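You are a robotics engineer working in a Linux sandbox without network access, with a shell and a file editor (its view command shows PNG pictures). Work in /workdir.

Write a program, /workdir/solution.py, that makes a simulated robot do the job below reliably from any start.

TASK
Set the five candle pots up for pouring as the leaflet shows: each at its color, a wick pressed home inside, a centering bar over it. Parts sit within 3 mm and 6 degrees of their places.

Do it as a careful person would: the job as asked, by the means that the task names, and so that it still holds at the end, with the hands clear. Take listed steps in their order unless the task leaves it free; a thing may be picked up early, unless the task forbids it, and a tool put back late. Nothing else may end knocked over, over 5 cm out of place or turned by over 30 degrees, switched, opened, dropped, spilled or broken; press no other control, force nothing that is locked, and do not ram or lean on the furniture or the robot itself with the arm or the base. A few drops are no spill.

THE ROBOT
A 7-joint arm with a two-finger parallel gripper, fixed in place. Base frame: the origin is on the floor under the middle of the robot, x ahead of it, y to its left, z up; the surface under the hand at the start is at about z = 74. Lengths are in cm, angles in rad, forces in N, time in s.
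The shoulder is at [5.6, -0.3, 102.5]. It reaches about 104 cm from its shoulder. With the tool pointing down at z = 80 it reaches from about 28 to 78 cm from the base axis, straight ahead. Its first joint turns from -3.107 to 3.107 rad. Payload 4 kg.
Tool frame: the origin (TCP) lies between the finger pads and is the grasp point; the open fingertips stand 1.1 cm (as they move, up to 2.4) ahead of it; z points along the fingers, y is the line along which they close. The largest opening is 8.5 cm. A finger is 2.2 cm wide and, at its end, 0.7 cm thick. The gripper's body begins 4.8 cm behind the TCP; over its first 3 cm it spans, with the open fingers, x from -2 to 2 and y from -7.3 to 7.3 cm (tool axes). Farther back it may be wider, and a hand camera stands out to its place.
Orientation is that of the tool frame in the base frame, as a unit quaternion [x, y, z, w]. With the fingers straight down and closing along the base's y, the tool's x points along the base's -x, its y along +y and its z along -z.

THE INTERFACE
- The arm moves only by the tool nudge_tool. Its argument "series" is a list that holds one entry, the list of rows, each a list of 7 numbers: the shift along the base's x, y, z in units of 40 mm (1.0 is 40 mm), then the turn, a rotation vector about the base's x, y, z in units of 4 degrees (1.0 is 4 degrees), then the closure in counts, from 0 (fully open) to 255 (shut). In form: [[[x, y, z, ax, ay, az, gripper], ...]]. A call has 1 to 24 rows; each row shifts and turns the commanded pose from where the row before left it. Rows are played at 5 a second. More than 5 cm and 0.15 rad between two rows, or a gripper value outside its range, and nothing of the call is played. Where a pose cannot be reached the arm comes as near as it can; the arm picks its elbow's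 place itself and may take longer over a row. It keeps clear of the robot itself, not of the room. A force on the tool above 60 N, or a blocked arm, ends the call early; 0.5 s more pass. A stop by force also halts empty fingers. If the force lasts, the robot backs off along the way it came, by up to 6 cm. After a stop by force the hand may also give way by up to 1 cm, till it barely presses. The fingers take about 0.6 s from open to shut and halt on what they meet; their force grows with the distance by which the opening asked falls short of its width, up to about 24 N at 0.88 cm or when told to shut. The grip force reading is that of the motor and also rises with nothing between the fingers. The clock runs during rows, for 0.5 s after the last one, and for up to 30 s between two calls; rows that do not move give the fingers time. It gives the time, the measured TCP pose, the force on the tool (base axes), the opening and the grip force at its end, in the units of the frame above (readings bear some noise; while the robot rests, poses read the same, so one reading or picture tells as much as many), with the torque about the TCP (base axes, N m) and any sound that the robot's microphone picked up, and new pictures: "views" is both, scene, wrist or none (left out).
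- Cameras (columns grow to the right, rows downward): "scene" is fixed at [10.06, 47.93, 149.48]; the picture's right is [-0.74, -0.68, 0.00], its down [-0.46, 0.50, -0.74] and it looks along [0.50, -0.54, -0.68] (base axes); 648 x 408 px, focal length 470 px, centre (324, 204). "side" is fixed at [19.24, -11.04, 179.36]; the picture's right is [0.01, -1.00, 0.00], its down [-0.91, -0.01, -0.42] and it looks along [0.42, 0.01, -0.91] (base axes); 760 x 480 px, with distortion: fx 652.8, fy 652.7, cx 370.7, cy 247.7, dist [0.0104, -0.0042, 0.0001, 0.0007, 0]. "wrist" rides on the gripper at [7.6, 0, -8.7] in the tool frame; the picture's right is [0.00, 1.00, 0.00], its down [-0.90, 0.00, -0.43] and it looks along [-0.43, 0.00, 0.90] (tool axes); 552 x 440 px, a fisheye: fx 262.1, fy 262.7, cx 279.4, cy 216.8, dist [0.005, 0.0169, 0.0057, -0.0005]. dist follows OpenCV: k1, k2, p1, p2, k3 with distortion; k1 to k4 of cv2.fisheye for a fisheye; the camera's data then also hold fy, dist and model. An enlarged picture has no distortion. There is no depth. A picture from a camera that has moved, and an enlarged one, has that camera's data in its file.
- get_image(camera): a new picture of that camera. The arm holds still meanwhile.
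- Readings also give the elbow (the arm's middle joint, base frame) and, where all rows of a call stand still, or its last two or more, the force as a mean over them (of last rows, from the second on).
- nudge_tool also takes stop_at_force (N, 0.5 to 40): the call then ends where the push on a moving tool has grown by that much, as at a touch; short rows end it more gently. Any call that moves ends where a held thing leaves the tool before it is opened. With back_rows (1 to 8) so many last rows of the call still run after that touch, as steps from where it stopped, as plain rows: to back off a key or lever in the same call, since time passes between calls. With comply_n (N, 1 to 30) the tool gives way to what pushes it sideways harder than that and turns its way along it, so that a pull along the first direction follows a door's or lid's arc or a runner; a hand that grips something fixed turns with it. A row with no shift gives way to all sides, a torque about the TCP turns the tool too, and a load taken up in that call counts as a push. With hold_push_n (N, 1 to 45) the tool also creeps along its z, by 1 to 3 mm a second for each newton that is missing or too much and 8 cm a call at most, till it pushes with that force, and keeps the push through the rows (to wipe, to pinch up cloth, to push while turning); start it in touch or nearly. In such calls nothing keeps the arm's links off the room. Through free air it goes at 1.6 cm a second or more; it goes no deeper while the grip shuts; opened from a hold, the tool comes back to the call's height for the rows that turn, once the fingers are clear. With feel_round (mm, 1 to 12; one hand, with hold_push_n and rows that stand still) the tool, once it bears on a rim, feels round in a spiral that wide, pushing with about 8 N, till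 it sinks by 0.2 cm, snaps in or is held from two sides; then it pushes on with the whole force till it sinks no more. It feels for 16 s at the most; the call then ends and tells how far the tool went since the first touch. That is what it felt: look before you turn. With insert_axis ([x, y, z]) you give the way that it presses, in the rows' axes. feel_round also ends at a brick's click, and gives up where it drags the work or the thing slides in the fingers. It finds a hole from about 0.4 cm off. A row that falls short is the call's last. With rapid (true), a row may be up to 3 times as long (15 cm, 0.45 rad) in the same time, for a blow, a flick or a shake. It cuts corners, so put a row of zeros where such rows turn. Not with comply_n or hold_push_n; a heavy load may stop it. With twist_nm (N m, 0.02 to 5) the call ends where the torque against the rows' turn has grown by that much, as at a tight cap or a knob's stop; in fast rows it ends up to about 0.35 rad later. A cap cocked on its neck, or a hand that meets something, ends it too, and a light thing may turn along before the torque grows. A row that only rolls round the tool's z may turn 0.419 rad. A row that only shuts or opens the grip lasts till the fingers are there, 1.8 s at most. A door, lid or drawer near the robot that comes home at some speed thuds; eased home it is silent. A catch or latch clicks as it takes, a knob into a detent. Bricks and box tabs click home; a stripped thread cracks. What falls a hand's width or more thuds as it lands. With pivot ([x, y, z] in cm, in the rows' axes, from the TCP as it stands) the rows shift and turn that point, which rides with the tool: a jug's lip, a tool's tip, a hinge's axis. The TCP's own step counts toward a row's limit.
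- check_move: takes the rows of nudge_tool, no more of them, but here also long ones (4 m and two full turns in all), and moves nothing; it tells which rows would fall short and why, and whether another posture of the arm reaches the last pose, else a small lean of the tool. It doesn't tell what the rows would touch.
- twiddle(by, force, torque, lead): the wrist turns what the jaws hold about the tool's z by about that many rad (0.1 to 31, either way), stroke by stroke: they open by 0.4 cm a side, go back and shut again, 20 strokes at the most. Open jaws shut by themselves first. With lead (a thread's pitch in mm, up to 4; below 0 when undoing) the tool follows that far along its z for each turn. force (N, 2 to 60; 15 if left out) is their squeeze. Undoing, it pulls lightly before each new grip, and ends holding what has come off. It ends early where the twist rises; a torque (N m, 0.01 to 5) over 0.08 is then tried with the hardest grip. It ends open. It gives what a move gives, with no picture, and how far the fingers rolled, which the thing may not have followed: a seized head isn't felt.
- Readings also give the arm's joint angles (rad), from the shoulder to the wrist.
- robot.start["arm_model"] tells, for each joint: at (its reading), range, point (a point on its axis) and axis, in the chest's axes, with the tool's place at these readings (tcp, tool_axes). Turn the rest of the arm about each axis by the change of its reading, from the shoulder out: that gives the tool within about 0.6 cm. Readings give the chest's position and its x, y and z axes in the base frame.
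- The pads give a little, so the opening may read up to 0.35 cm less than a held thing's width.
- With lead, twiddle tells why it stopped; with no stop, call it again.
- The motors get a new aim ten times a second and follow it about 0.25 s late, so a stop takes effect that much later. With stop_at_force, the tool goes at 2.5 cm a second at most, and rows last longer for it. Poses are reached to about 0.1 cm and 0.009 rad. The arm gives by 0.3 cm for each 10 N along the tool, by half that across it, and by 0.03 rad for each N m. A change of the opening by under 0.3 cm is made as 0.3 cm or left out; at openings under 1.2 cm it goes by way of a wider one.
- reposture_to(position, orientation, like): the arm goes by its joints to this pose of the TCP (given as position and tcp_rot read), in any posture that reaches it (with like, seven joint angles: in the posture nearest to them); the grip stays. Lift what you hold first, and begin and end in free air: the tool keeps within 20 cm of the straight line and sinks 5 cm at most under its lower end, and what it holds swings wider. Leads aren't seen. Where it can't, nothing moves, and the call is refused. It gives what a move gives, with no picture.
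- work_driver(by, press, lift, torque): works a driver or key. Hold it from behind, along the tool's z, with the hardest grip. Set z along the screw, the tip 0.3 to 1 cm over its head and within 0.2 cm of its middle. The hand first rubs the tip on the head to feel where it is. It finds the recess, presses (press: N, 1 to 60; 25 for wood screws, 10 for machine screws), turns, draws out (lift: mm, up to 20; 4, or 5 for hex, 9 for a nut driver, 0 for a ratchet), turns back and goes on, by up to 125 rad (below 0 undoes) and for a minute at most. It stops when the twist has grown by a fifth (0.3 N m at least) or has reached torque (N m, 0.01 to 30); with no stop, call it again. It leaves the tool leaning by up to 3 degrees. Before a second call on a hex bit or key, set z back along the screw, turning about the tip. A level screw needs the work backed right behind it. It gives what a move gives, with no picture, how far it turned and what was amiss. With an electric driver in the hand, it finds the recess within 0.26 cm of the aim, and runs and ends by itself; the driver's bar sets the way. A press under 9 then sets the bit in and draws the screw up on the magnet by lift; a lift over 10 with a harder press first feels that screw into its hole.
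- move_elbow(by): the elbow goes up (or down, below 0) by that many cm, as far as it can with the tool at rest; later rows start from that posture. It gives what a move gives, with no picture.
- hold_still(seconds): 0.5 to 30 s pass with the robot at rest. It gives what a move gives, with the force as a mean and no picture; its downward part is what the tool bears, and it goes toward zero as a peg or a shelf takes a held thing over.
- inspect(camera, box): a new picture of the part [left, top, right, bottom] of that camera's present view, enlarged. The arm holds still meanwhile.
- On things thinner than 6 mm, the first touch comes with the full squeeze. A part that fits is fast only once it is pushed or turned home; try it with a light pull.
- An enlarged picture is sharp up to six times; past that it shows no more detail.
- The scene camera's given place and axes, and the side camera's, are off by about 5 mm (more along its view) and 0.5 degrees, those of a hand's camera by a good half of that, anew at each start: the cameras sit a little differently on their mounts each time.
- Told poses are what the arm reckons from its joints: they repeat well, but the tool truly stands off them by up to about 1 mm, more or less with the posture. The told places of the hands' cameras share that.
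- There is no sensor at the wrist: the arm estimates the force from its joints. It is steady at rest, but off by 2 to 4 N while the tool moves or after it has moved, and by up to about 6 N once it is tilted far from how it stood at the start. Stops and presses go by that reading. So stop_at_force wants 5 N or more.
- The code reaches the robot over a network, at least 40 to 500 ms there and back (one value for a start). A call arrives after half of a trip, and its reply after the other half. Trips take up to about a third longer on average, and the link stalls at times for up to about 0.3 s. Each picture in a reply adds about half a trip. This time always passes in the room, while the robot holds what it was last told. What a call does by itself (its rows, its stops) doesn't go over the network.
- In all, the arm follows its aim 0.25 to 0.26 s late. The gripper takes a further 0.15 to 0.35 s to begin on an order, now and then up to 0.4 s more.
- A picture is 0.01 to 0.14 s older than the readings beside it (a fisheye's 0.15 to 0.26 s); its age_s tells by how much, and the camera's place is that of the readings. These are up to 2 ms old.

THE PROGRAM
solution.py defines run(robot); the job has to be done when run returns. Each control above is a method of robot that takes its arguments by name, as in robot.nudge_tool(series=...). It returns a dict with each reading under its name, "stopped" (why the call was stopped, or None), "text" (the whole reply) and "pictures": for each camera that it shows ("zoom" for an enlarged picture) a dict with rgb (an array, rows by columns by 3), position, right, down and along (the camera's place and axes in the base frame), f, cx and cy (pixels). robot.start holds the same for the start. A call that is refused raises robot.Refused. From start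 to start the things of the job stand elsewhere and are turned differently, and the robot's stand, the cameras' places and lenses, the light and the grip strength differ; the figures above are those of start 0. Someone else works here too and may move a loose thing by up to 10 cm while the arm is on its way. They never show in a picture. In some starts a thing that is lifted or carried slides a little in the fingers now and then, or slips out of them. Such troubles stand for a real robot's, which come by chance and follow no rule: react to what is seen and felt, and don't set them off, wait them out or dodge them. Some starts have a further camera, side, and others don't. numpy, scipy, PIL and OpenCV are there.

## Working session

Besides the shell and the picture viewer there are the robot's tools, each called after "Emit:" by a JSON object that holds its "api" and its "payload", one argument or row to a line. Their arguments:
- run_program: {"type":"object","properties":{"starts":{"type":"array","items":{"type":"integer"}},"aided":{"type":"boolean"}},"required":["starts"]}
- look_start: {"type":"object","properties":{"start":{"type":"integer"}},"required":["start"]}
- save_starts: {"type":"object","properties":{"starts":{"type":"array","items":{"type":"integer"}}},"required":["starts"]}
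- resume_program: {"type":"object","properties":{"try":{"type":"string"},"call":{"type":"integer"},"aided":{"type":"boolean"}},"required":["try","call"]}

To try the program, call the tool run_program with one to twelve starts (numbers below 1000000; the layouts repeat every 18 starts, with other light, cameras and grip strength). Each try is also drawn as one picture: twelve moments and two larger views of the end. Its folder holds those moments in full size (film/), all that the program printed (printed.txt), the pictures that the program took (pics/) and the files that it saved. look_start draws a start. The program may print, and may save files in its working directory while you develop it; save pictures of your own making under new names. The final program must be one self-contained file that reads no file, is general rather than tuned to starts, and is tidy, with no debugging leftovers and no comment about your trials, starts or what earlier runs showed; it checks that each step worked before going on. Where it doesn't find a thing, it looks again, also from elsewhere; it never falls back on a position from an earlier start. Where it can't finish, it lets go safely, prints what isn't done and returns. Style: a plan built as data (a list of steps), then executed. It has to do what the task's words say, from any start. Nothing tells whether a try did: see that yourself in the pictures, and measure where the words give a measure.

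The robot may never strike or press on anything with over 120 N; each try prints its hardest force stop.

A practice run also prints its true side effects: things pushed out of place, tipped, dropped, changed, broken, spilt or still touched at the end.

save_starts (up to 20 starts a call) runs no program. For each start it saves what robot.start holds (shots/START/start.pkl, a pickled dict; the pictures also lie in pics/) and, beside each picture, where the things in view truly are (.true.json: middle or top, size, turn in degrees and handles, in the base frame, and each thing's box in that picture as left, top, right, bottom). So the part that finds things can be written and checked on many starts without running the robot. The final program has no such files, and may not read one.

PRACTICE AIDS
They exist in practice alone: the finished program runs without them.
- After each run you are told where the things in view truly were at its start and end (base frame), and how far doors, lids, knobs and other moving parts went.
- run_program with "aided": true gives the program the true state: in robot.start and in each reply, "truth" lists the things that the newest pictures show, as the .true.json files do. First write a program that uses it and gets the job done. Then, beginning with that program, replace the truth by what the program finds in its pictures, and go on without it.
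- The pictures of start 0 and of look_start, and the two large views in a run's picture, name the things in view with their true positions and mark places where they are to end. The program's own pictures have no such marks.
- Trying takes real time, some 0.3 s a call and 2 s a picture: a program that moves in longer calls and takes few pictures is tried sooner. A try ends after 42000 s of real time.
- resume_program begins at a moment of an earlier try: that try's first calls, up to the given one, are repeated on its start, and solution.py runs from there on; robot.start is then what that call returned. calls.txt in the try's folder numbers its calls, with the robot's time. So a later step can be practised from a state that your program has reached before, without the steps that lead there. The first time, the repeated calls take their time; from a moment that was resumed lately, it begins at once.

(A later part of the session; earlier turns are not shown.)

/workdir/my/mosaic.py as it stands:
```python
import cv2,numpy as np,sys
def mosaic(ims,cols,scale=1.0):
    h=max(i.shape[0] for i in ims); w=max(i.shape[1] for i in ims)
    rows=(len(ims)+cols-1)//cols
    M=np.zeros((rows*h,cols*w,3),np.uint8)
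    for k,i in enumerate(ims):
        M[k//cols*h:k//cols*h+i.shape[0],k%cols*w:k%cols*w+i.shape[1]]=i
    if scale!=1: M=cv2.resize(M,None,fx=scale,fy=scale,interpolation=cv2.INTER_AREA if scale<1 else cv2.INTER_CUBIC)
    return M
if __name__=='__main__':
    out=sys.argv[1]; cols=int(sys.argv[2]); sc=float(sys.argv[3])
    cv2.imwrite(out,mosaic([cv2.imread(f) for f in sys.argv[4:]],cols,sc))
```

View /workdir/my/m_scene_a.png

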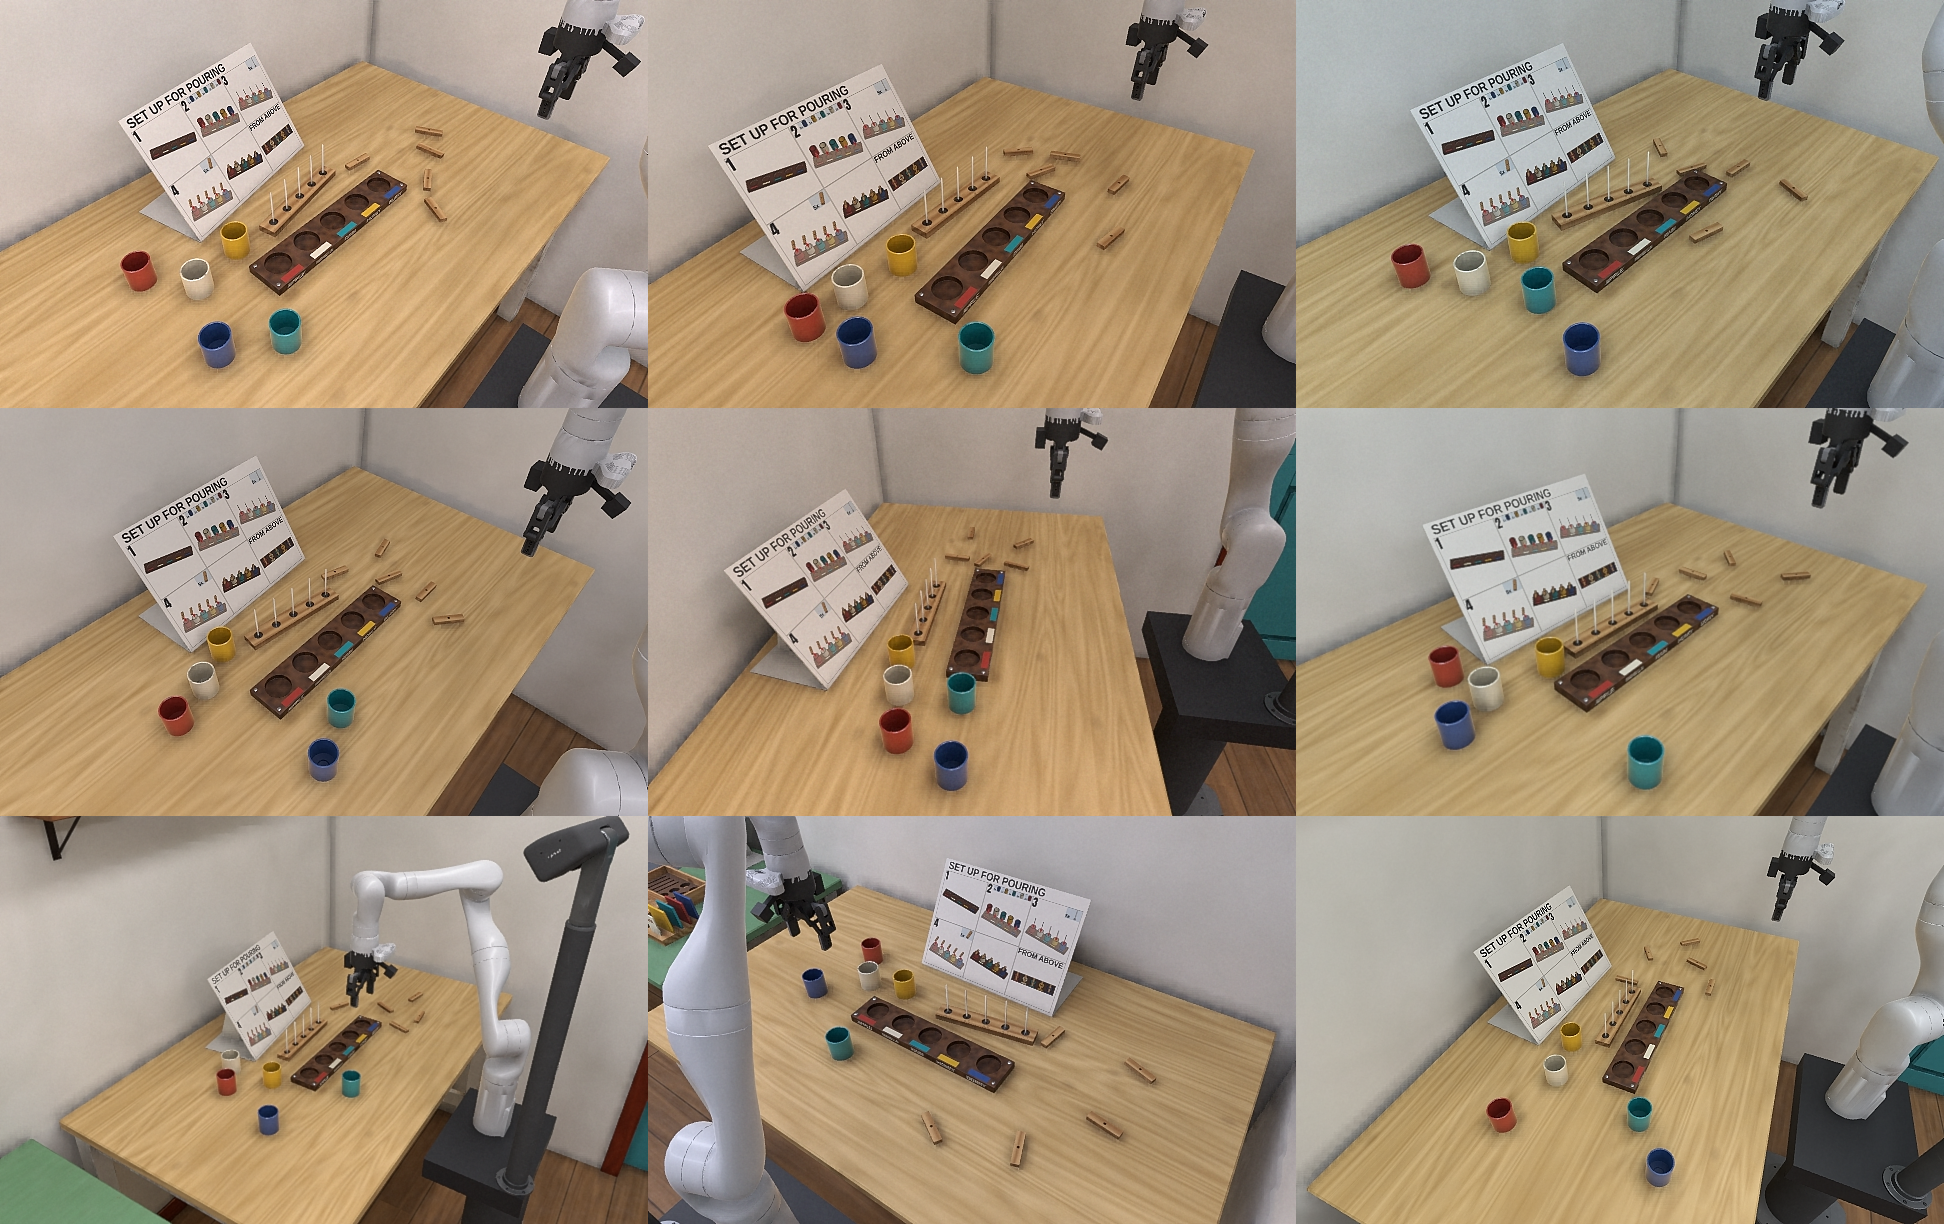

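View /workdir/my/m_side_b.png

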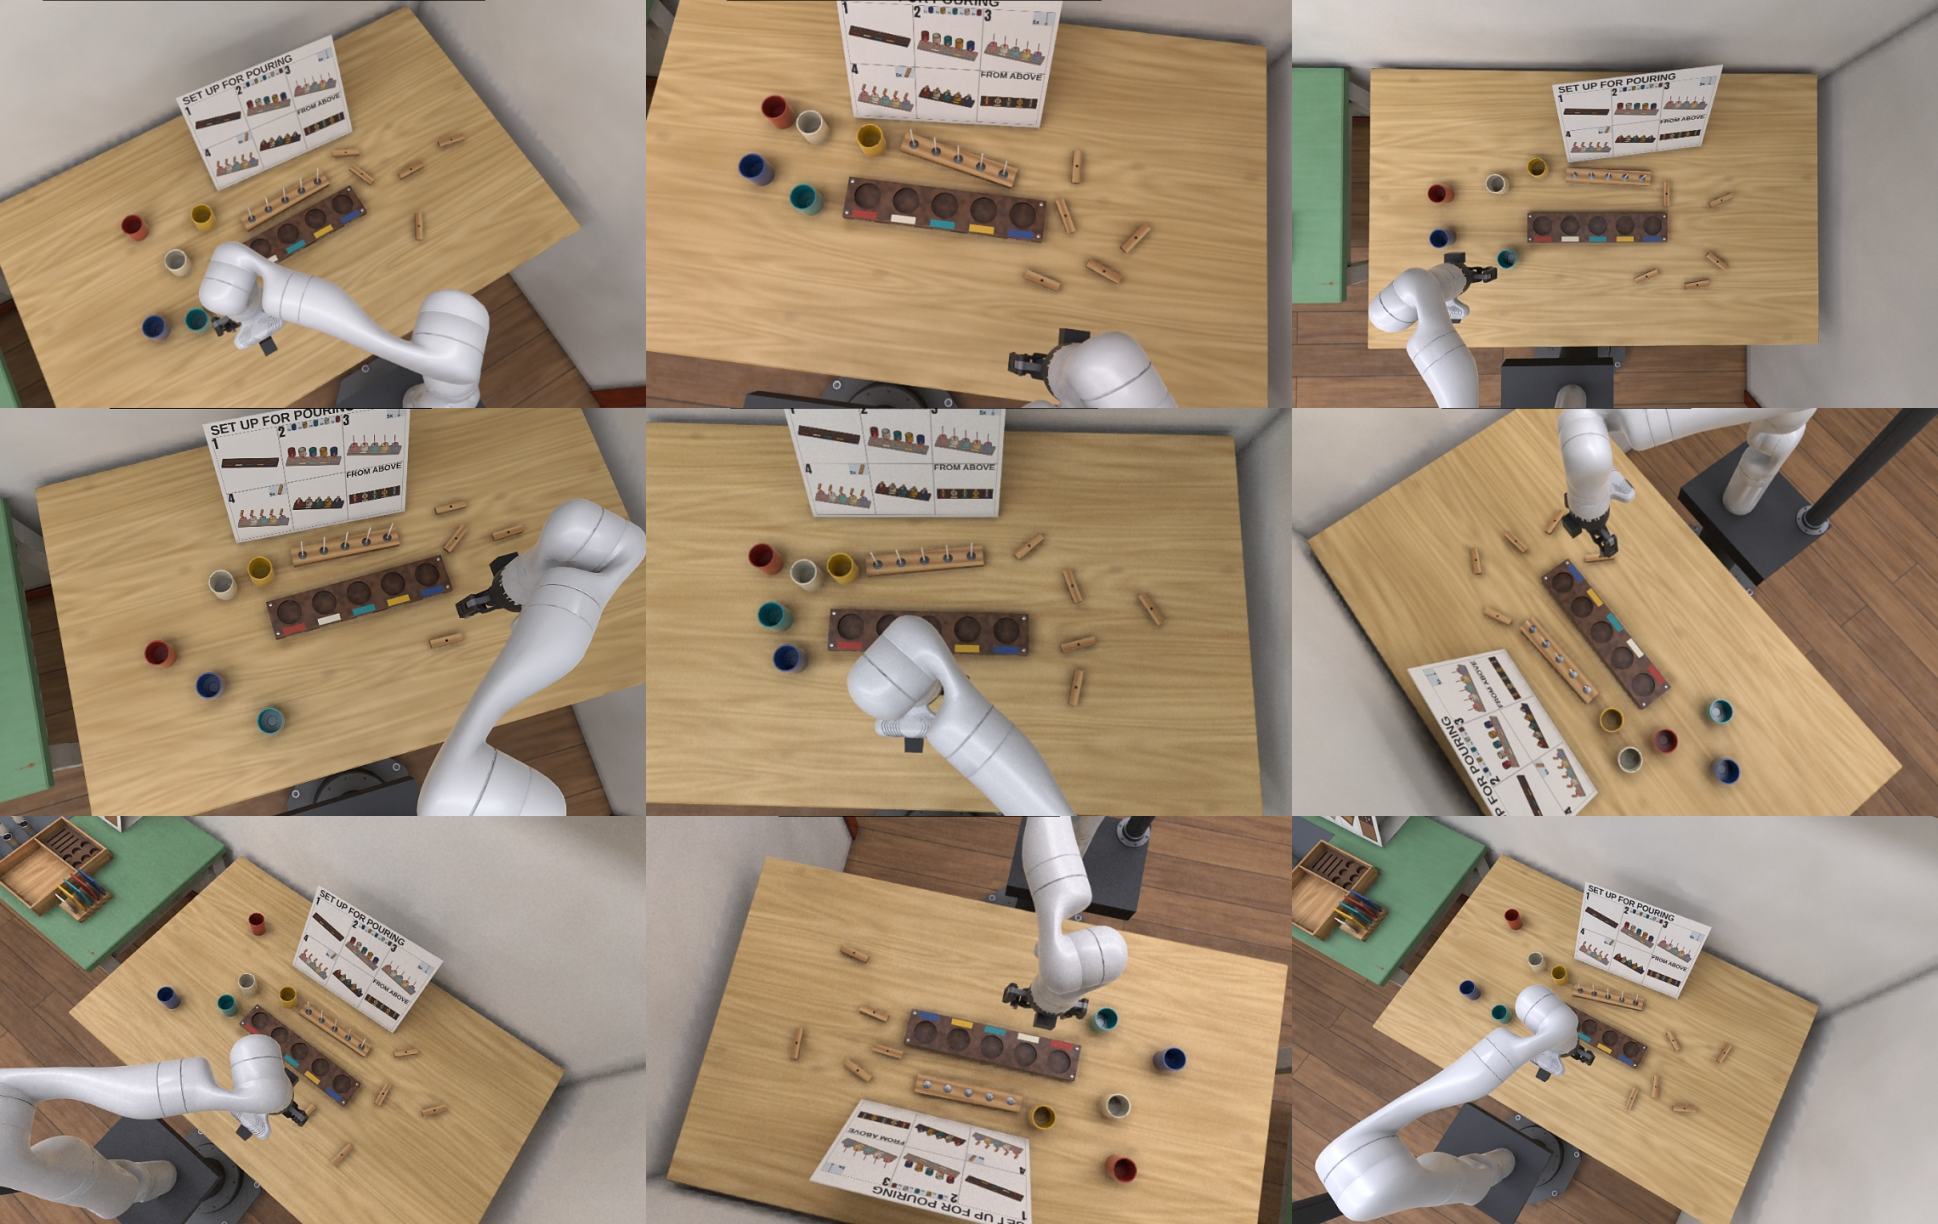

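```bash
cd /workdir && cat > solution.py <<'E'
import numpy as np
def run(robot):
    print(robot.start.keys())
    print(robot.start.get('truth'))
    for box in ([190,0,470,190],[200,40,300,110],[285,25,375,105],[365,10,460,100],[215,110,310,185],[295,100,385,175],[375,90,462,165],[230,255,360,330],[370,255,495,330],[290,185,450,250],[455,215,515,255],[490,305,560,355],[155,330,220,390]):
        r=robot.inspect(camera='side',box=box)
        z=r['pictures']['zoom']
        print(box,{k:(v.shape if k=='rgb' else v) for k,v in z.items()})
    print(r['text'])
    for box in ([110,35,310,245],[250,135,345,240],[245,225,345,300],[330,165,415,235],[415,190,455,230],[190,315,245,375]):
        r=robot.inspect(camera='scene',box=box)
    r=robot.check_move(series=[[[10,10,-5,0,0,0,0],[5,0,0,0,0,0,0]]])
    print(r)
E
```

```text
(no output)
```

Emit:
{"api": "run_program", "payload": {
  "starts": [0],
  "aided": true
}}

```text
start 0: the program ran to its end; ended at 5 s after 20 calls; force stops 0; side effects: none; picture: runs/002_start0/film.png
truly, at the start (base frame, cm): red candle pot middle [77.6, 29.6, 77.1], turned 59.0 degrees; centering bar middle [45.1, -27.8, 74.7], turned -28.0 degrees; cream candle pot middle [67.4, 23.0, 77.1], turned 137.0 degrees; centering bar middle [52.5, -35.8, 74.7], turned -59.0 degrees; teal candle pot middle [46.2, 19.5, 77.1], turned -29.0 degrees; centering bar middle [70.2, -29.7, 74.7], turned 84.0 degrees; yellow candle pot middle [70.0, 11.3, 77.1], turned -116.0 degrees; centering bar middle [64.3, -54.3, 74.7], turned -155.0 degrees; blue candle pot middle [53.0, 29.3, 77.1], turned 149.0 degrees; centering bar middle [58.9, -46.7, 74.7], turned -176.0 degrees; tabbed wick middle [69.4, 1.0, 79.5],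 turned -80.0 degrees; tabbed wick middle [70.3, -4.1, 79.5], turned -80.0 degrees; tabbed wick middle [71.3, -9.2, 79.5], turned -80.0 degrees; tabbed wick middle [72.2, -14.3, 79.5], turned -80.0 degrees; tabbed wick middle [73.2, -19.4, 79.5], turned -80.0 degrees
truly, at the end (base frame, cm): red candle pot middle [77.6, 29.6, 77.1], turned 59.0 degrees; centering bar middle [45.1, -27.8, 74.7], turned -28.0 degrees; cream candle pot middle [67.4, 23.0, 77.1], turned 137.0 degrees; centering bar middle [52.5, -35.8, 74.7], turned -59.0 degrees; teal candle pot middle [46.2, 19.5, 77.1], turned -29.0 degrees; centering bar middle [70.2, -29.7, 74.7], turned 84.0 degrees; yellow candle pot middle [70.0, 11.3, 77.1], turned -116.0 degrees; centering bar middle [64.3, -54.3, 74.7], turned -155.0 degrees; blue candle pot middle [53.0, 29.3, 77.1], turned 149.0 degrees; centering bar middle [58.9, -46.7, 74.7], turned -176.0 degrees; tabbed wick middle [69.4, 1.0, 79.5], turned -80.0 degrees; tabbed wick middle [70.3, -4.1, 79.5], turned -80.0 degrees; tabbed wick middle [71.3, -9.2, 79.5], turned -80.0 degrees; tabbed wick middle [72.2, -14.3, 79.5], turned -80.0 degrees; tabbed wick middle [73.2, -19.4, 79.5], turned -80.0 degrees
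y': -656.7, 'age_s': 0.03, 'rgb': (479, 760, 3)}
7.99 times; it has an f, cx and cy of its own
{'stopped': None, 'text': 'would fall short: row 2 (row 2: joint 7 at its end (1 is at the shoulder); short by 12.8 cm and 0.0 rad; no clear posture reaches the last pose from here)', 'would fall short': 'row 2 (row 2: joint 7 at its end (1 is at the shoulder); short by 12.8 cm and 0.0 rad; no clear posture reaches the last pose from here)', 'truth': [{'name': 'red candle pot', 'centre': [77.6, 29.6, 77.1], 'size': [5.6, 5.6, 6.2], 'yaw': 59.0, 'tilt': 0, 'foot_top_z': [74.0, 80.2]}, {'name': 'centering bar', 'centre': [45.1, -27.8, 74.7], 'size': [7.6, 1.8, 1.4], 'yaw': -28.0, 'tilt': 0, 'foot_top_z': [74.0, 75.4]}, {'name': 'cream candle pot', 'centre': [67.4, 23.0, 77.1], 'size': [5.6, 5.6, 6.2], 'yaw': 137.0, 'tilt': 0, 'foot_top_z': [74.0, 80.2]}, {'name': 'centering bar', 'centre': [52.5, -35.8, 74.7], 'size': [7.6, 1.8, 1.4], 'yaw': -59.0, 'tilt': 0, 'foot_top_z': [74.0, 75.4]}, {'name': 'teal candle pot', 'centre': [46.2, 19.5, 77.1], 'size': [5.6, 5.6, 6.2], 'yaw': -29.0, 'tilt': 0, 'foot_top_z': [74.0, 80.2]}, {'name': 'centering bar', 'centre': [70.2, -29.7, 74.7], 'size': [7.6, 1.8, 1.4], 'yaw': 84.0, 'tilt': 0, 'foot_top_z': [74.0, 75.4]}, {'name': 'yellow candle pot', 'centre': [70.0, 11.3, 77.1], 'size': [5.6, 5.6, 6.2], 'yaw': -116.0, 'tilt': 0, 'foot_top_z': [74.0, 80.2]}, {'name': 'centering bar', 'centre': [64.3, -54.3, 74.7], 'size': [7.6, 1.8, 1.4], 'yaw': -155.0, 'tilt': 0, 'foot_top_z': [74.0, 75.4]}, {'name': 'blue candle pot', 'centre': [53.0, 29.3, 77.1], 'size': [5.6, 5.6, 6.2], 'yaw': 149.0, 'tilt': 0, 'foot_top_z': [74.0, 80.2]}, {'name': 'centering bar', 'centre': [58.9, -46.7, 74.7], 'size': [7.6, 1.8, 1.4], 'yaw': -176.0, 'tilt': 0, 'foot_top_z':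 [74.0, 75.4]}, {'name': 'tabbed wick', 'centre': [69.4, 1.0, 79.5], 'size': [2.0, 2.0, 9.5], 'yaw': -80.0, 'tilt': 0, 'foot_top_z': [74.8, 84.3]}, {'name': 'tabbed wick', 'centre': [70.3, -4.1, 79.5], 'size': [2.0, 2.0, 9.5], 'yaw': -80.0, 'tilt': 0, 'foot_top_z': [74.8, 84.3]}, {'name': 'tabbed wick', 'centre': [71.3, -9.2, 79.5], 'size': [2.0, 2.0, 9.5], 'yaw': -80.0, 'tilt': 0, 'foot_top_z': [74.8, 84.3]}, {'name': 'tabbed wick', 'centre': [72.2, -14.3, 79.5], 'size': [2.0, 2.0, 9.5], 'yaw': -80.0, 'tilt': 0, 'foot_top_z': [74.8, 84.3]}, {'name': 'tabbed wick', 'centre': [73.2, -19.4, 79.5], 'size': [2.0, 2.0, 9.5], 'yaw': -80.0, 'tilt': 0, 'foot_top_z': [74.8, 84.3]}], 'pictures': {}}
```

```bash
cd /workdir && ls runs/002_start0 runs/002_start0/pics; cut -c1-400 runs/002_start0/printed.txt | head -8; cat runs/002_start0/calls.txt | cut -c1-200 | head; P=runs/002_start0/pics; python3 my/mosaic.py my/a.png 3 1 $(ls $P/*zoom*.png | sed -n 2,7p)
```

```text
runs/002_start0:
calls.txt
film
film.png
pics
printed.txt
solution.py

runs/002_start0/pics:
000_scene.json
000_scene.png
000_side.json
000_side.png
000_wrist.json
000_wrist.png
001_zoom.json
001_zoom.png
002_zoom.json
002_zoom.png
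003_zoom.json
003_zoom.png
004_zoom.json
004_zoom.png
005_zoom.json
005_zoom.png
006_zoom.json
006_zoom.png
007_zoom.json
007_zoom.png
008_zoom.json
008_zoom.png
009_zoom.json
009_zoom.png
010_zoom.json
010_zoom.png
011_zoom.json
011_zoom.png
012_zoom.json
012_zoom.png
013_zoom.json
013_zoom.png
014_zoom.json
014_zoom.png
015_zoom.json
015_zoom.png
016_zoom.json
016_zoom.png
017_zoom.json
017_zoom.png
018_zoom.json
018_zoom.png
019_zoom.json
019_zoom.png
dict_keys(['stopped', 'text', 'time_s', 'position', 'tcp_rot', 'force', 'moment', 'width', 'finger_force', 'joint angles', 'elbow', 'chest position', 'chest axes', 'truth', 'pictures', 'arm_model'])
[{'name': 'red candle pot', 'centre': [77.6, 29.6, 77.1], 'size': [5.6, 5.6, 6.2], 'yaw': 59.0, 'tilt': 0, 'foot_top_z': [74.0, 80.2]}, {'name': 'centering bar', 'centre': [45.1, -27.8, 74.7], 'size': [7.6, 1.8, 1.4], 'yaw': -28.0, 'tilt': 0, 'foot_top_z': [74.0, 75.4]}, {'name': 'cream candle pot', 'centre': [67.4, 23.0, 77.1], 'size': [5.6, 5.6, 6.2], 'yaw': 137.0, 'tilt': 0, 'foot_top_z': [74.0
[190, 0, 470, 190] {'position': array([ 19.24, -11.04, 179.36]), 'right': array([ 0.0147, -0.9999,  0.    ]), 'down': array([-0.9079, -0.0133, -0.4189]), 'along': array([ 0.4188,  0.0061, -0.908 ]), 'f': 1650.5, 'cx': 482.8, 'cy': 624.7, 'age_s': 0.035, 'rgb': (479, 760, 3)}
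[200, 40, 300, 110] {'position': array([ 19.24, -11.04, 179.36]), 'right': array([ 0.0147, -0.9999,  0.    ]), 'down': array([-0.9079, -0.0133, -0.4189]), 'along': array([ 0.4188,  0.0061, -0.908 ]), 'f': 4471.4, 'cx': 1206.2, 'cy': 1421.6, 'age_s': 0.018, 'rgb': (479, 760, 3)}
[285, 25, 375, 105] {'position': array([ 19.24, -11.04, 179.36]), 'right': array([ 0.0147, -0.9999,  0.    ]), 'down': array([-0.9079, -0.0133, -0.4189]), 'along': array([ 0.4188,  0.0061, -0.908 ]), 'f': 3917.7, 'cx': 624.1, 'cy': 1335.0, 'age_s': 0.034, 'rgb': (479, 760, 3)}
[365, 10, 460, 100] {'position': array([ 19.24, -11.04, 179.36]), 'right': array([ 0.0147, -0.9999,  0.    ]), 'down': array([-0.9079, -0.0133, -0.4189]), 'along': array([ 0.4188,  0.0061, -0.908 ]), 'f': 3479.6, 'cx': 157.5, 'cy': 1265.6, 'age_s': 0.05, 'rgb': (479, 760, 3)}
[215, 110, 310, 185] {'position': array([ 19.24, -11.04, 179.36]), 'right': array([ 0.0147, -0.9999,  0.    ]), 'down': array([-0.9079, -0.0133, -0.4189]), 'along': array([ 0.4188,  0.0061, -0.908 ]), 'f': 4171.6, 'cx': 1071.2, 'cy': 879.5, 'age_s': 0.019, 'rgb': (479, 760, 3)}
[295, 100, 385, 175] {'position': array([ 19.24, -11.04, 179.36]), 'right': array([ 0.0147, -0.9999,  0.    ]), 'down': array([-0.9079, -0.0133, -0.4189]), 'along': array([ 0.4188,  0.0061, -0.908 ]), 'f': 4171.6, 'cx': 576.0, 'cy': 943.7, 'age_s': 0.035, 'rgb': (479, 760, 3)}
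1 0.1 s inspect
2 0.4 s inspect
3 0.6 s inspect
4 0.9 s inspect
5 1.1 s inspect
6 1.4 s inspect
7 1.6 s inspect
8 1.9 s inspect
9 2.2 s inspect
10 2.4 s inspect
```

View /workdir/my/a.png

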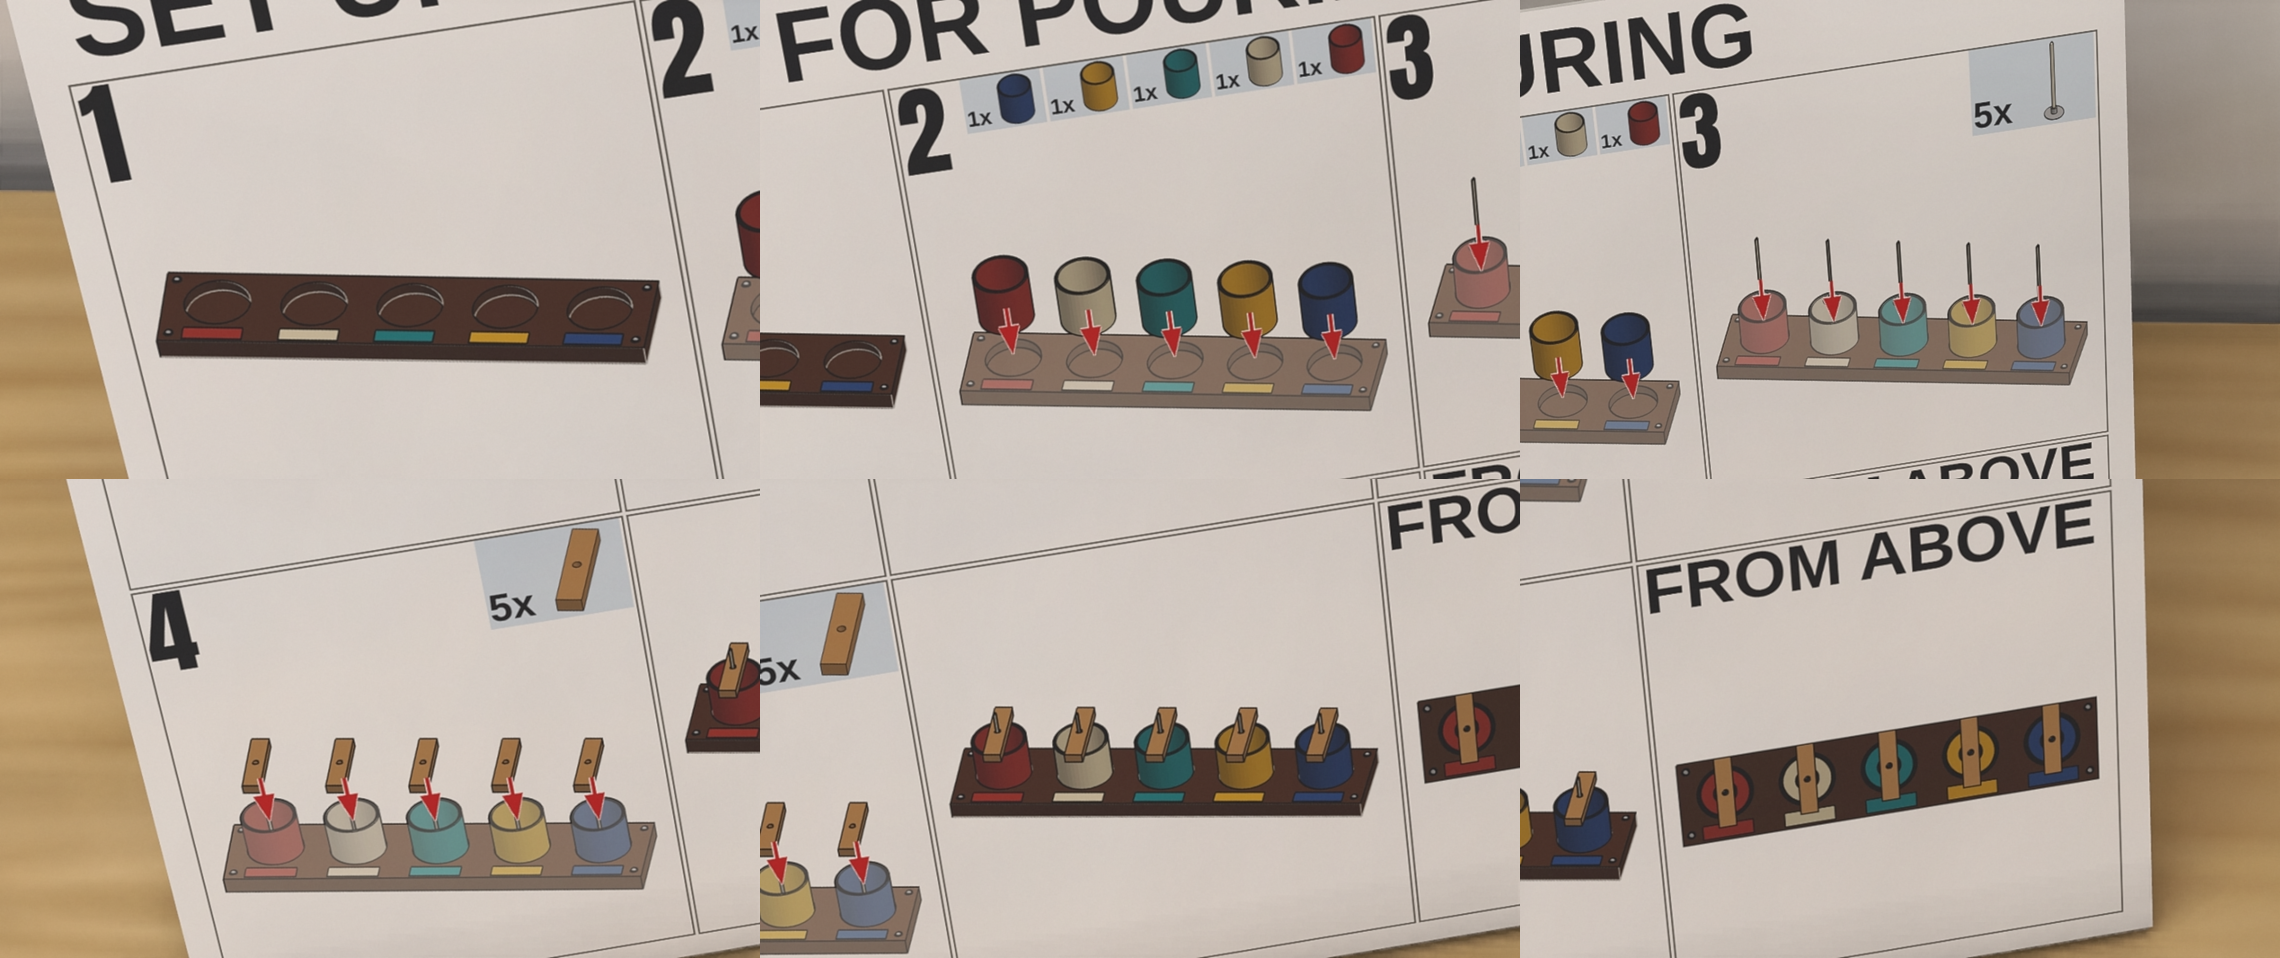

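```bash
cd /workdir && P=runs/002_start0/pics; python3 my/mosaic.py my/a.png 3 0.9 $(ls $P/*zoom*.png | sed -n 8,13p);  python3 my/mosaic.py my/b.png 3 1 $(ls $P/*zoom*.png | sed -n 14,19p)
```

```text
(no output)
```

View /workdir/my/a.png

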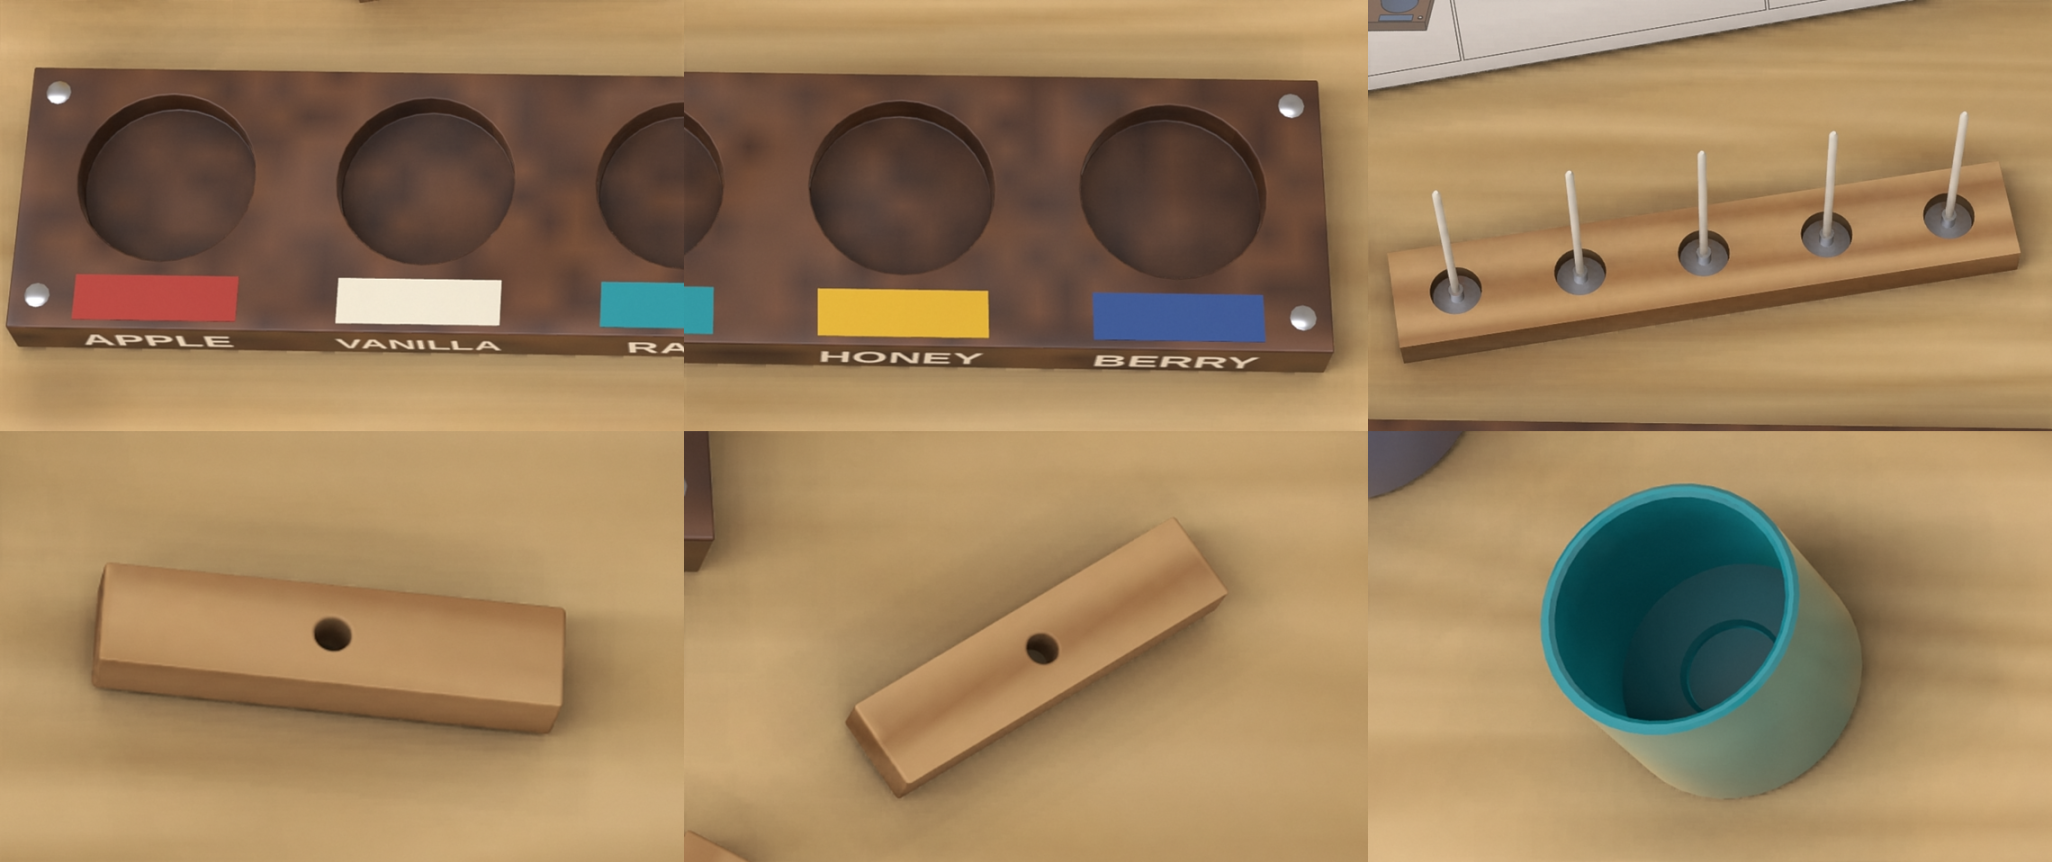

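View /workdir/my/b.png

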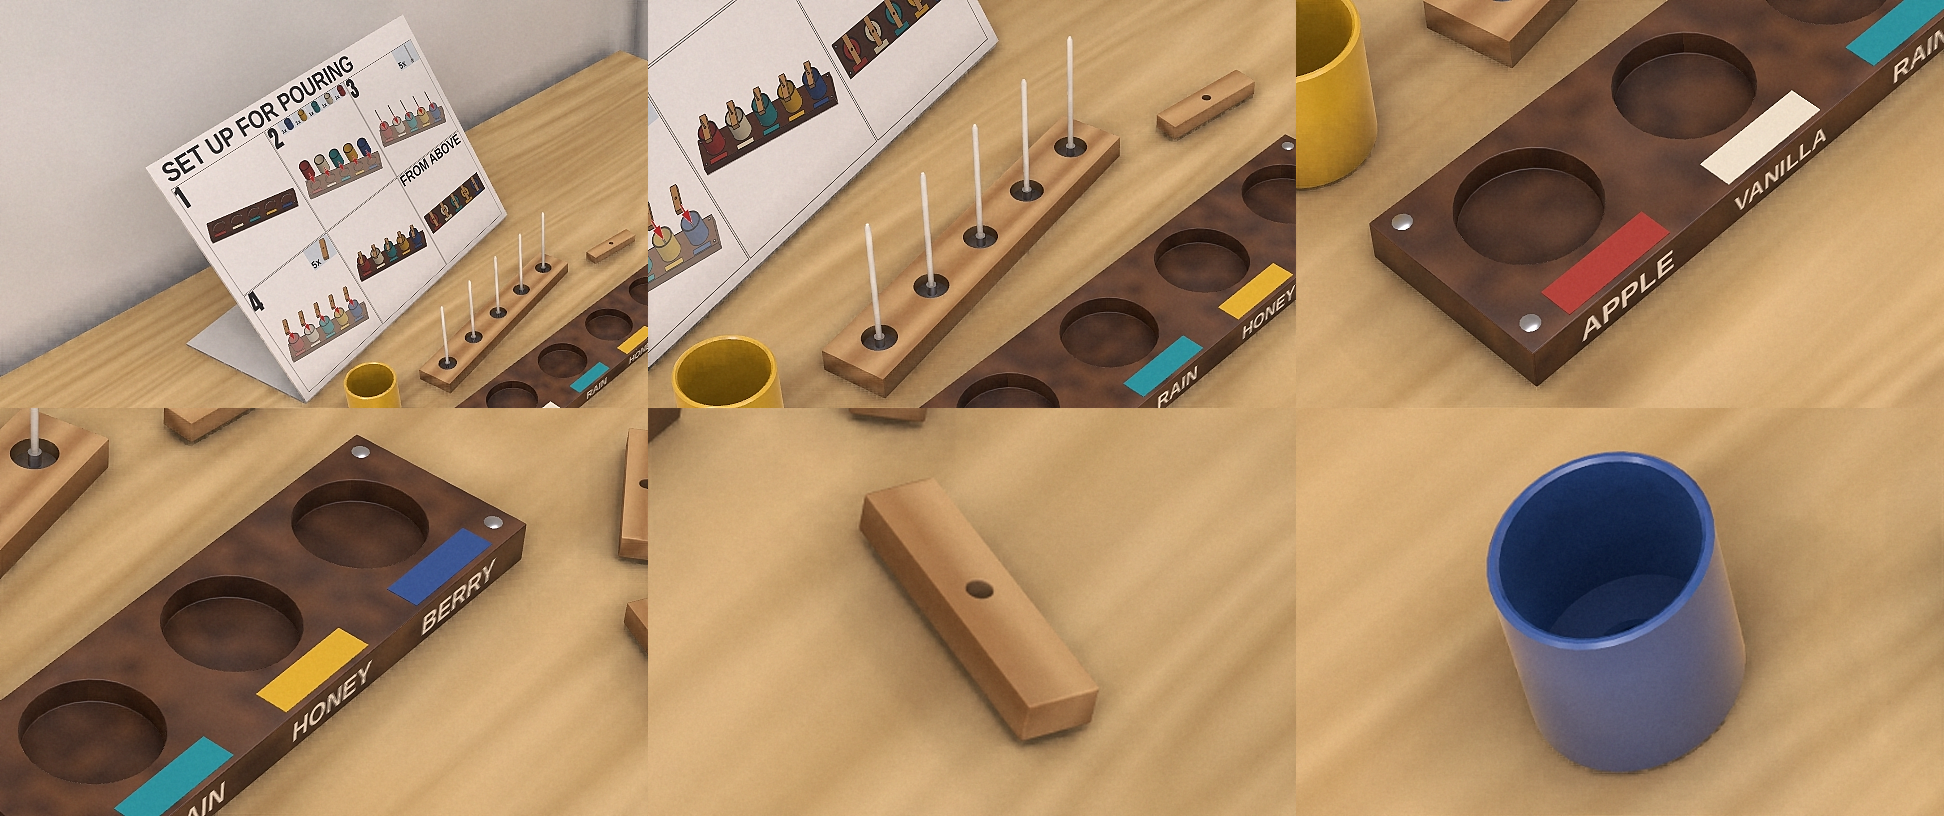

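```bash
cd /workdir && cat > my/base0.py <<'E'
import numpy as np, pickle, os
from scipy.spatial.transform import Rotation as Rot
def hand(psi, tilt=0.0, toward=0.0):
    c,s=np.cos(psi),np.sin(psi)
    R=np.array([[c,s,0],[s,-c,0],[0,0,-1.0]])
    ax=np.array([np.sin(toward),-np.cos(toward),0.0])
    return Rot.from_rotvec(ax*tilt).as_matrix()@R
class Arm:
    def __init__(s,robot):
        s.robot=robot; s.r=robot.start; s.grip=0; s.log=[]
    @property
    def p(s): return np.array(s.r['position'],float)
    @property
    def R(s): return Rot.from_quat(s.r['tcp_rot']).as_matrix()
    def take(s,r,tag=''):
        if 'position' in r: s.r=r
        print(tag,{k:v for k,v in r.items() if k not in('text','pictures','truth','chest position','chest axes')})
        return r
    def go(s,p=None,R=None,grip=None,step=4.0,hold=0,tag='',**kw):
        p=s.p if p is None else np.array(p,float); R=s.R if R is None else R
        if grip is not None: s.grip=grip
        d=p-s.p; w=Rot.from_matrix(R@s.R.T).as_rotvec()
        n=int(max(1,np.ceil(np.linalg.norm(d)/step),np.ceil(np.linalg.norm(w)/0.14)))
        rows=[[*(d/n/4),*(np.degrees(w)/n/4),s.grip]]*n+[[0]*6+[s.grip]]*hold
        rows=[[float(v) for v in r] for r in rows]
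        for i in range(0,len(rows),24):
            r=s.take(s.robot.nudge_tool(series=[rows[i:i+24]],**kw),tag)
        print('   err',np.round(s.p-p,3),np.round(Rot.from_matrix(s.R@R.T).as_rotvec(),4))
        return r
    def rel(s,d,grip=None,n=1,hold=0,tag='',**kw):
        if grip is not None: s.grip=grip
        rows=[[float(v) for v in [*(np.array(d)/n/4),0,0,0,s.grip]]]*n+[[0]*6+[s.grip]]*hold
        return s.take(s.robot.nudge_tool(series=[rows],**kw),tag)
    def pic(s,cam='wrist',box=None,tag=''):
        r=s.robot.get_image(camera=cam) if box is None else s.robot.inspect(camera=cam,box=[float(b) for b in box])
        p=r['pictures']['zoom' if box is not None else cam]
        s.log.append(dict(tag=tag,cam=cam,box=box,pic=p,read={k:v for k,v in s.r.items() if k!='pictures'},truth=r.get('truth')))
        print('pic',tag,cam,box,{k:v for k,v in p.items() if k!='rgb'})
        return r
    def save(s):
        pickle.dump(s.log,open('log.pkl','wb'))
def box_at(pic,P,half):
    d=np.array(P)-pic['position']; z=d@pic['along']
    u=pic['cx']+pic['f']*(d@pic['right'])/z; v=pic['cy']+pic['f']*(d@pic['down'])/z
    h=half*pic['f']/z
    H,W=pic['rgb'].shape[:2]
    return [max(0,u-h),max(0,v-h),min(W,u+h),min(H,v+h)]
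E
cat my/base0.py > solution.py; cat >> solution.py <<'E'
def run(robot):
    print(os.getcwd(), os.listdir('.'), os.path.exists('/workdir/my'))
    a=Arm(robot); sc=robot.start['pictures']['scene']; sd=robot.start['pictures']['side']
    q=Rot.from_matrix(hand(0)).as_quat()
    a.take(robot.reposture_to(position=[50,-5,110],orientation=[float(v) for v in q],like=[0,0.4,0,1.3,0,1.4,0]),'repost')
    r=a.pic(tag='hi'); print(r.keys(), r['text'])
    a.go([50,-5,100],hand(0))
    a.go([50,-5,100],hand(0))
    a.rel([0,0,0]); a.rel([0,0,0])
    a.rel([0.02,0,0]);a.rel([0.02,0,0]);a.rel([0.02,0,0]);a.rel([0.05,0,0]);a.rel([0.05,0,0]);a.rel([-0.05,0,0]);a.rel([-0.05,0,0]);a.rel([0,0.05,0]);a.rel([0,0.05,0]);a.rel([0,-0.05,0])
    a.go([45,5,85],hand(0))
    a.pic('scene',box_at(sc,a.p+[0,0,10],18))
    a.go(R=hand(np.pi/4))
    a.pic('scene',box_at(sc,a.p+[0,0,10],18))
    a.go(R=hand(-np.pi/4))
    a.pic('scene',box_at(sc,a.p+[0,0,10],18))
    a.go(R=hand(np.pi*0.75))
    a.pic('scene',box_at(sc,a.p+[0,0,10],18))
    a.go(R=hand(0))
    a.go([57,-10,92],hand(0))
    a.pic(tag='board')
    a.pic(box=[140,100,420,324],tag='board')
    a.pic(box=[0,100,280,324],tag='board')
    for g in (60,100,150,200,230,255):
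        a.rel([0,0,0],grip=g,hold=4)
    a.pic(tag='shut')
    a.pic(box=[210,200,350,312],tag='shut')
    a.rel([0,0,0],grip=0,hold=4)
    a.go([65,20,108],hand(0.3,0.44,0.3))
    a.pic(tag='pots')
    a.go([60,-35,108],hand(-0.5,0.44,-0.5))
    a.pic(tag='bars')
    a.go([58,-5,115],hand(0,0.44,0))
    a.pic(tag='all')
    a.save()
E
```

```text
(no output)
```

Emit:
{"api": "run_program", "payload": {
  "starts": [0]
}}

```text
start 0: the program ran to its end; ended at 67 s after 44 calls; force stops 0; side effects: none; picture: runs/003_start0/film.png
truly, at the start (base frame, cm): red candle pot middle [77.6, 29.6, 77.1], turned 59.0 degrees; centering bar middle [45.1, -27.8, 74.7], turned -28.0 degrees; cream candle pot middle [67.4, 23.0, 77.1], turned 137.0 degrees; centering bar middle [52.5, -35.8, 74.7], turned -59.0 degrees; teal candle pot middle [46.2, 19.5, 77.1], turned -29.0 degrees; centering bar middle [70.2, -29.7, 74.7], turned 84.0 degrees; yellow candle pot middle [70.0, 11.3, 77.1], turned -116.0 degrees; centering bar middle [64.3, -54.3, 74.7], turned -155.0 degrees; blue candle pot middle [53.0, 29.3, 77.1], turned 149.0 degrees; centering bar middle [58.9, -46.7, 74.7], turned -176.0 degrees; tabbed wick middle [69.4, 1.0, 79.5], turned -80.0 degrees; tabbed wick middle [70.3, -4.1, 79.5], turned -80.0 degrees; tabbed wick middle [71.3, -9.2, 79.5], turned -80.0 degrees; tabbed wick middle [72.2, -14.3, 79.5], turned -80.0 degrees; tabbed wick middle [73.2, -19.4, 79.5], turned -80.0 degrees
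truly, at the end (base frame, cm): red candle pot middle [77.6, 29.6, 77.1], turned 59.0 degrees; centering bar middle [45.1, -27.8, 74.7], turned -28.0 degrees; cream candle pot middle [67.4, 23.0, 77.1], turned 137.0 degrees; centering bar middle [52.5, -35.8, 74.7], turned -59.0 degrees; teal candle pot middle [46.2, 19.5, 77.1], turned -29.0 degrees; centering bar middle [70.2, -29.7, 74.7], turned 84.0 degrees; yellow candle pot middle [70.0, 11.3, 77.1], turned -116.0 degrees; centering bar middle [64.3, -54.3, 74.7], turned -155.0 degrees; blue candle pot middle [53.0, 29.3, 77.1], turned 149.0 degrees; centering bar middle [58.9, -46.7, 74.7], turned -176.0 degrees; tabbed wick middle [69.4, 1.0, 79.5], turned -80.0 degrees; tabbed wick middle [70.3, -4.1, 79.5], turned -80.0 degrees; tabbed wick middle [71.3, -9.2, 79.5], turned -80.0 degrees; tabbed wick middle [72.2, -14.3, 79.5], turned -80.0 degrees; tabbed wick middle [73.2, -19.4, 79.5], turned -80.0 degrees; wick stand middle [71.3, -9.2, 74.8], turned -80.0 degrees
0.09, 0.04, -0.19], 'width': 8.53, 'finger_force': 0.0, 'joint angles': [-0.192, 0.604, 0.005, 1.435, -0.002, 1.103, 0.201], 'elbow': [29.31, -5.1, 137.1], "joints allow a turn about the tool's z of": [4.014, -3.665]}
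 {'stopped': None, 'time_s': 59.2, 'position': [64.97, 20.03, 108.0], 'tcp_rot': [0.965, 0.143, 0.216, -0.032], 'force': [1.1, -3.2, 0.1], 'moment': [0.3, 0.06, 0.11], 'width': 8.53, 'finger_force': 0.1, 'joint angles': [0.272, 0.447, -0.101, 1.271, 0.082, 0.99, -0.091], 'elbow': [23.6, 4.3, 140.49], "joints allow a turn about the tool's z of": [3.491, -3.665]}
   err [-0.03  0.03  0.  ] [ 0.0001 -0.0004 -0.0058]
pic pots wrist None {'position': array([ 68.1 ,  21.12, 119.06]), 'right': array([ 0.2897, -0.9571, -0.0028]), 'down': array([-0.9571, -0.2897,  0.0033]), 'along': array([-0.0039,  0.0017, -1.    ]), 'f': 262.1, 'cx': 279.4, 'cy': 216.8, 'fy': 262.7, 'dist': array([ 0.005 ,  0.0169,  0.0057, -0.0005]), 'model': 'fisheye', 'age_s': 0.193}
 {'stopped': None, 'time_s': 62.9, 'position': [60.01, -35.06, 107.98], 'tcp_rot': [0.946, -0.24, 0.211, 0.049], 'force': [0.7, -0.7, 0.2], 'moment': [-0.18, 0.34, 0.06], 'width': 8.53, 'finger_force': 0.0, 'joint angles': [-0.51, 0.497, 0.168, 1.185, -0.171, 1.038, 0.197], 'elbow': [23.42, -10.29, 139.4], "joints allow a turn about the tool's z of": [3.665, -3.491]}
   err [ 0.01 -0.06 -0.02] [ 0.0091 -0.0012  0.005 ]
pic bars wrist None {'position': array([ 62.9 , -36.6 , 119.05]), 'right': array([-0.4762, -0.8792, -0.0082]), 'down': array([-0.8794,  0.4761,  0.0081]), 'along': array([-0.0033,  0.0112, -0.9999]), 'f': 262.1, 'cx': 279.4, 'cy': 216.8, 'fy': 262.7, 'dist': array([ 0.005 ,  0.0169,  0.0057, -0.0005]), 'model': 'fisheye', 'age_s': 0.213}
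 {'stopped': None, 'time_s': 66.2, 'position': [58.1, -4.98, 115.05], 'tcp_rot': [0.976, 0.001, 0.219, 0.004], 'force': [0.6, -1.8, -0.2], 'moment': [0.15, 0.24, 0.11], 'width': 8.53, 'finger_force': 0.1, 'joint angles': [-0.141, 0.185, -0.021, 1.412, -0.045, 1.105, 0.134], 'elbow': [13.58, -1.59, 143.81], "joints allow a turn about the tool's z of": [3.316, -2.967]}
   err [0.1  0.02 0.05] [-0.0082 -0.0015  0.0002]
pic all wrist None {'position': array([ 61.34,  -4.81, 126.11]), 'right': array([-2.e-04, -1.e+00,  8.e-03]), 'down': array([-1.0e+00,  3.0e-04,  3.2e-03]), 'along': array([-0.0032, -0.008 , -1.    ]), 'f': 262.1, 'cx': 279.4, 'cy': 216.8, 'fy': 262.7, 'dist': array([ 0.005 ,  0.0169,  0.0057, -0.0005]), 'model': 'fisheye', 'age_s': 0.194}
```

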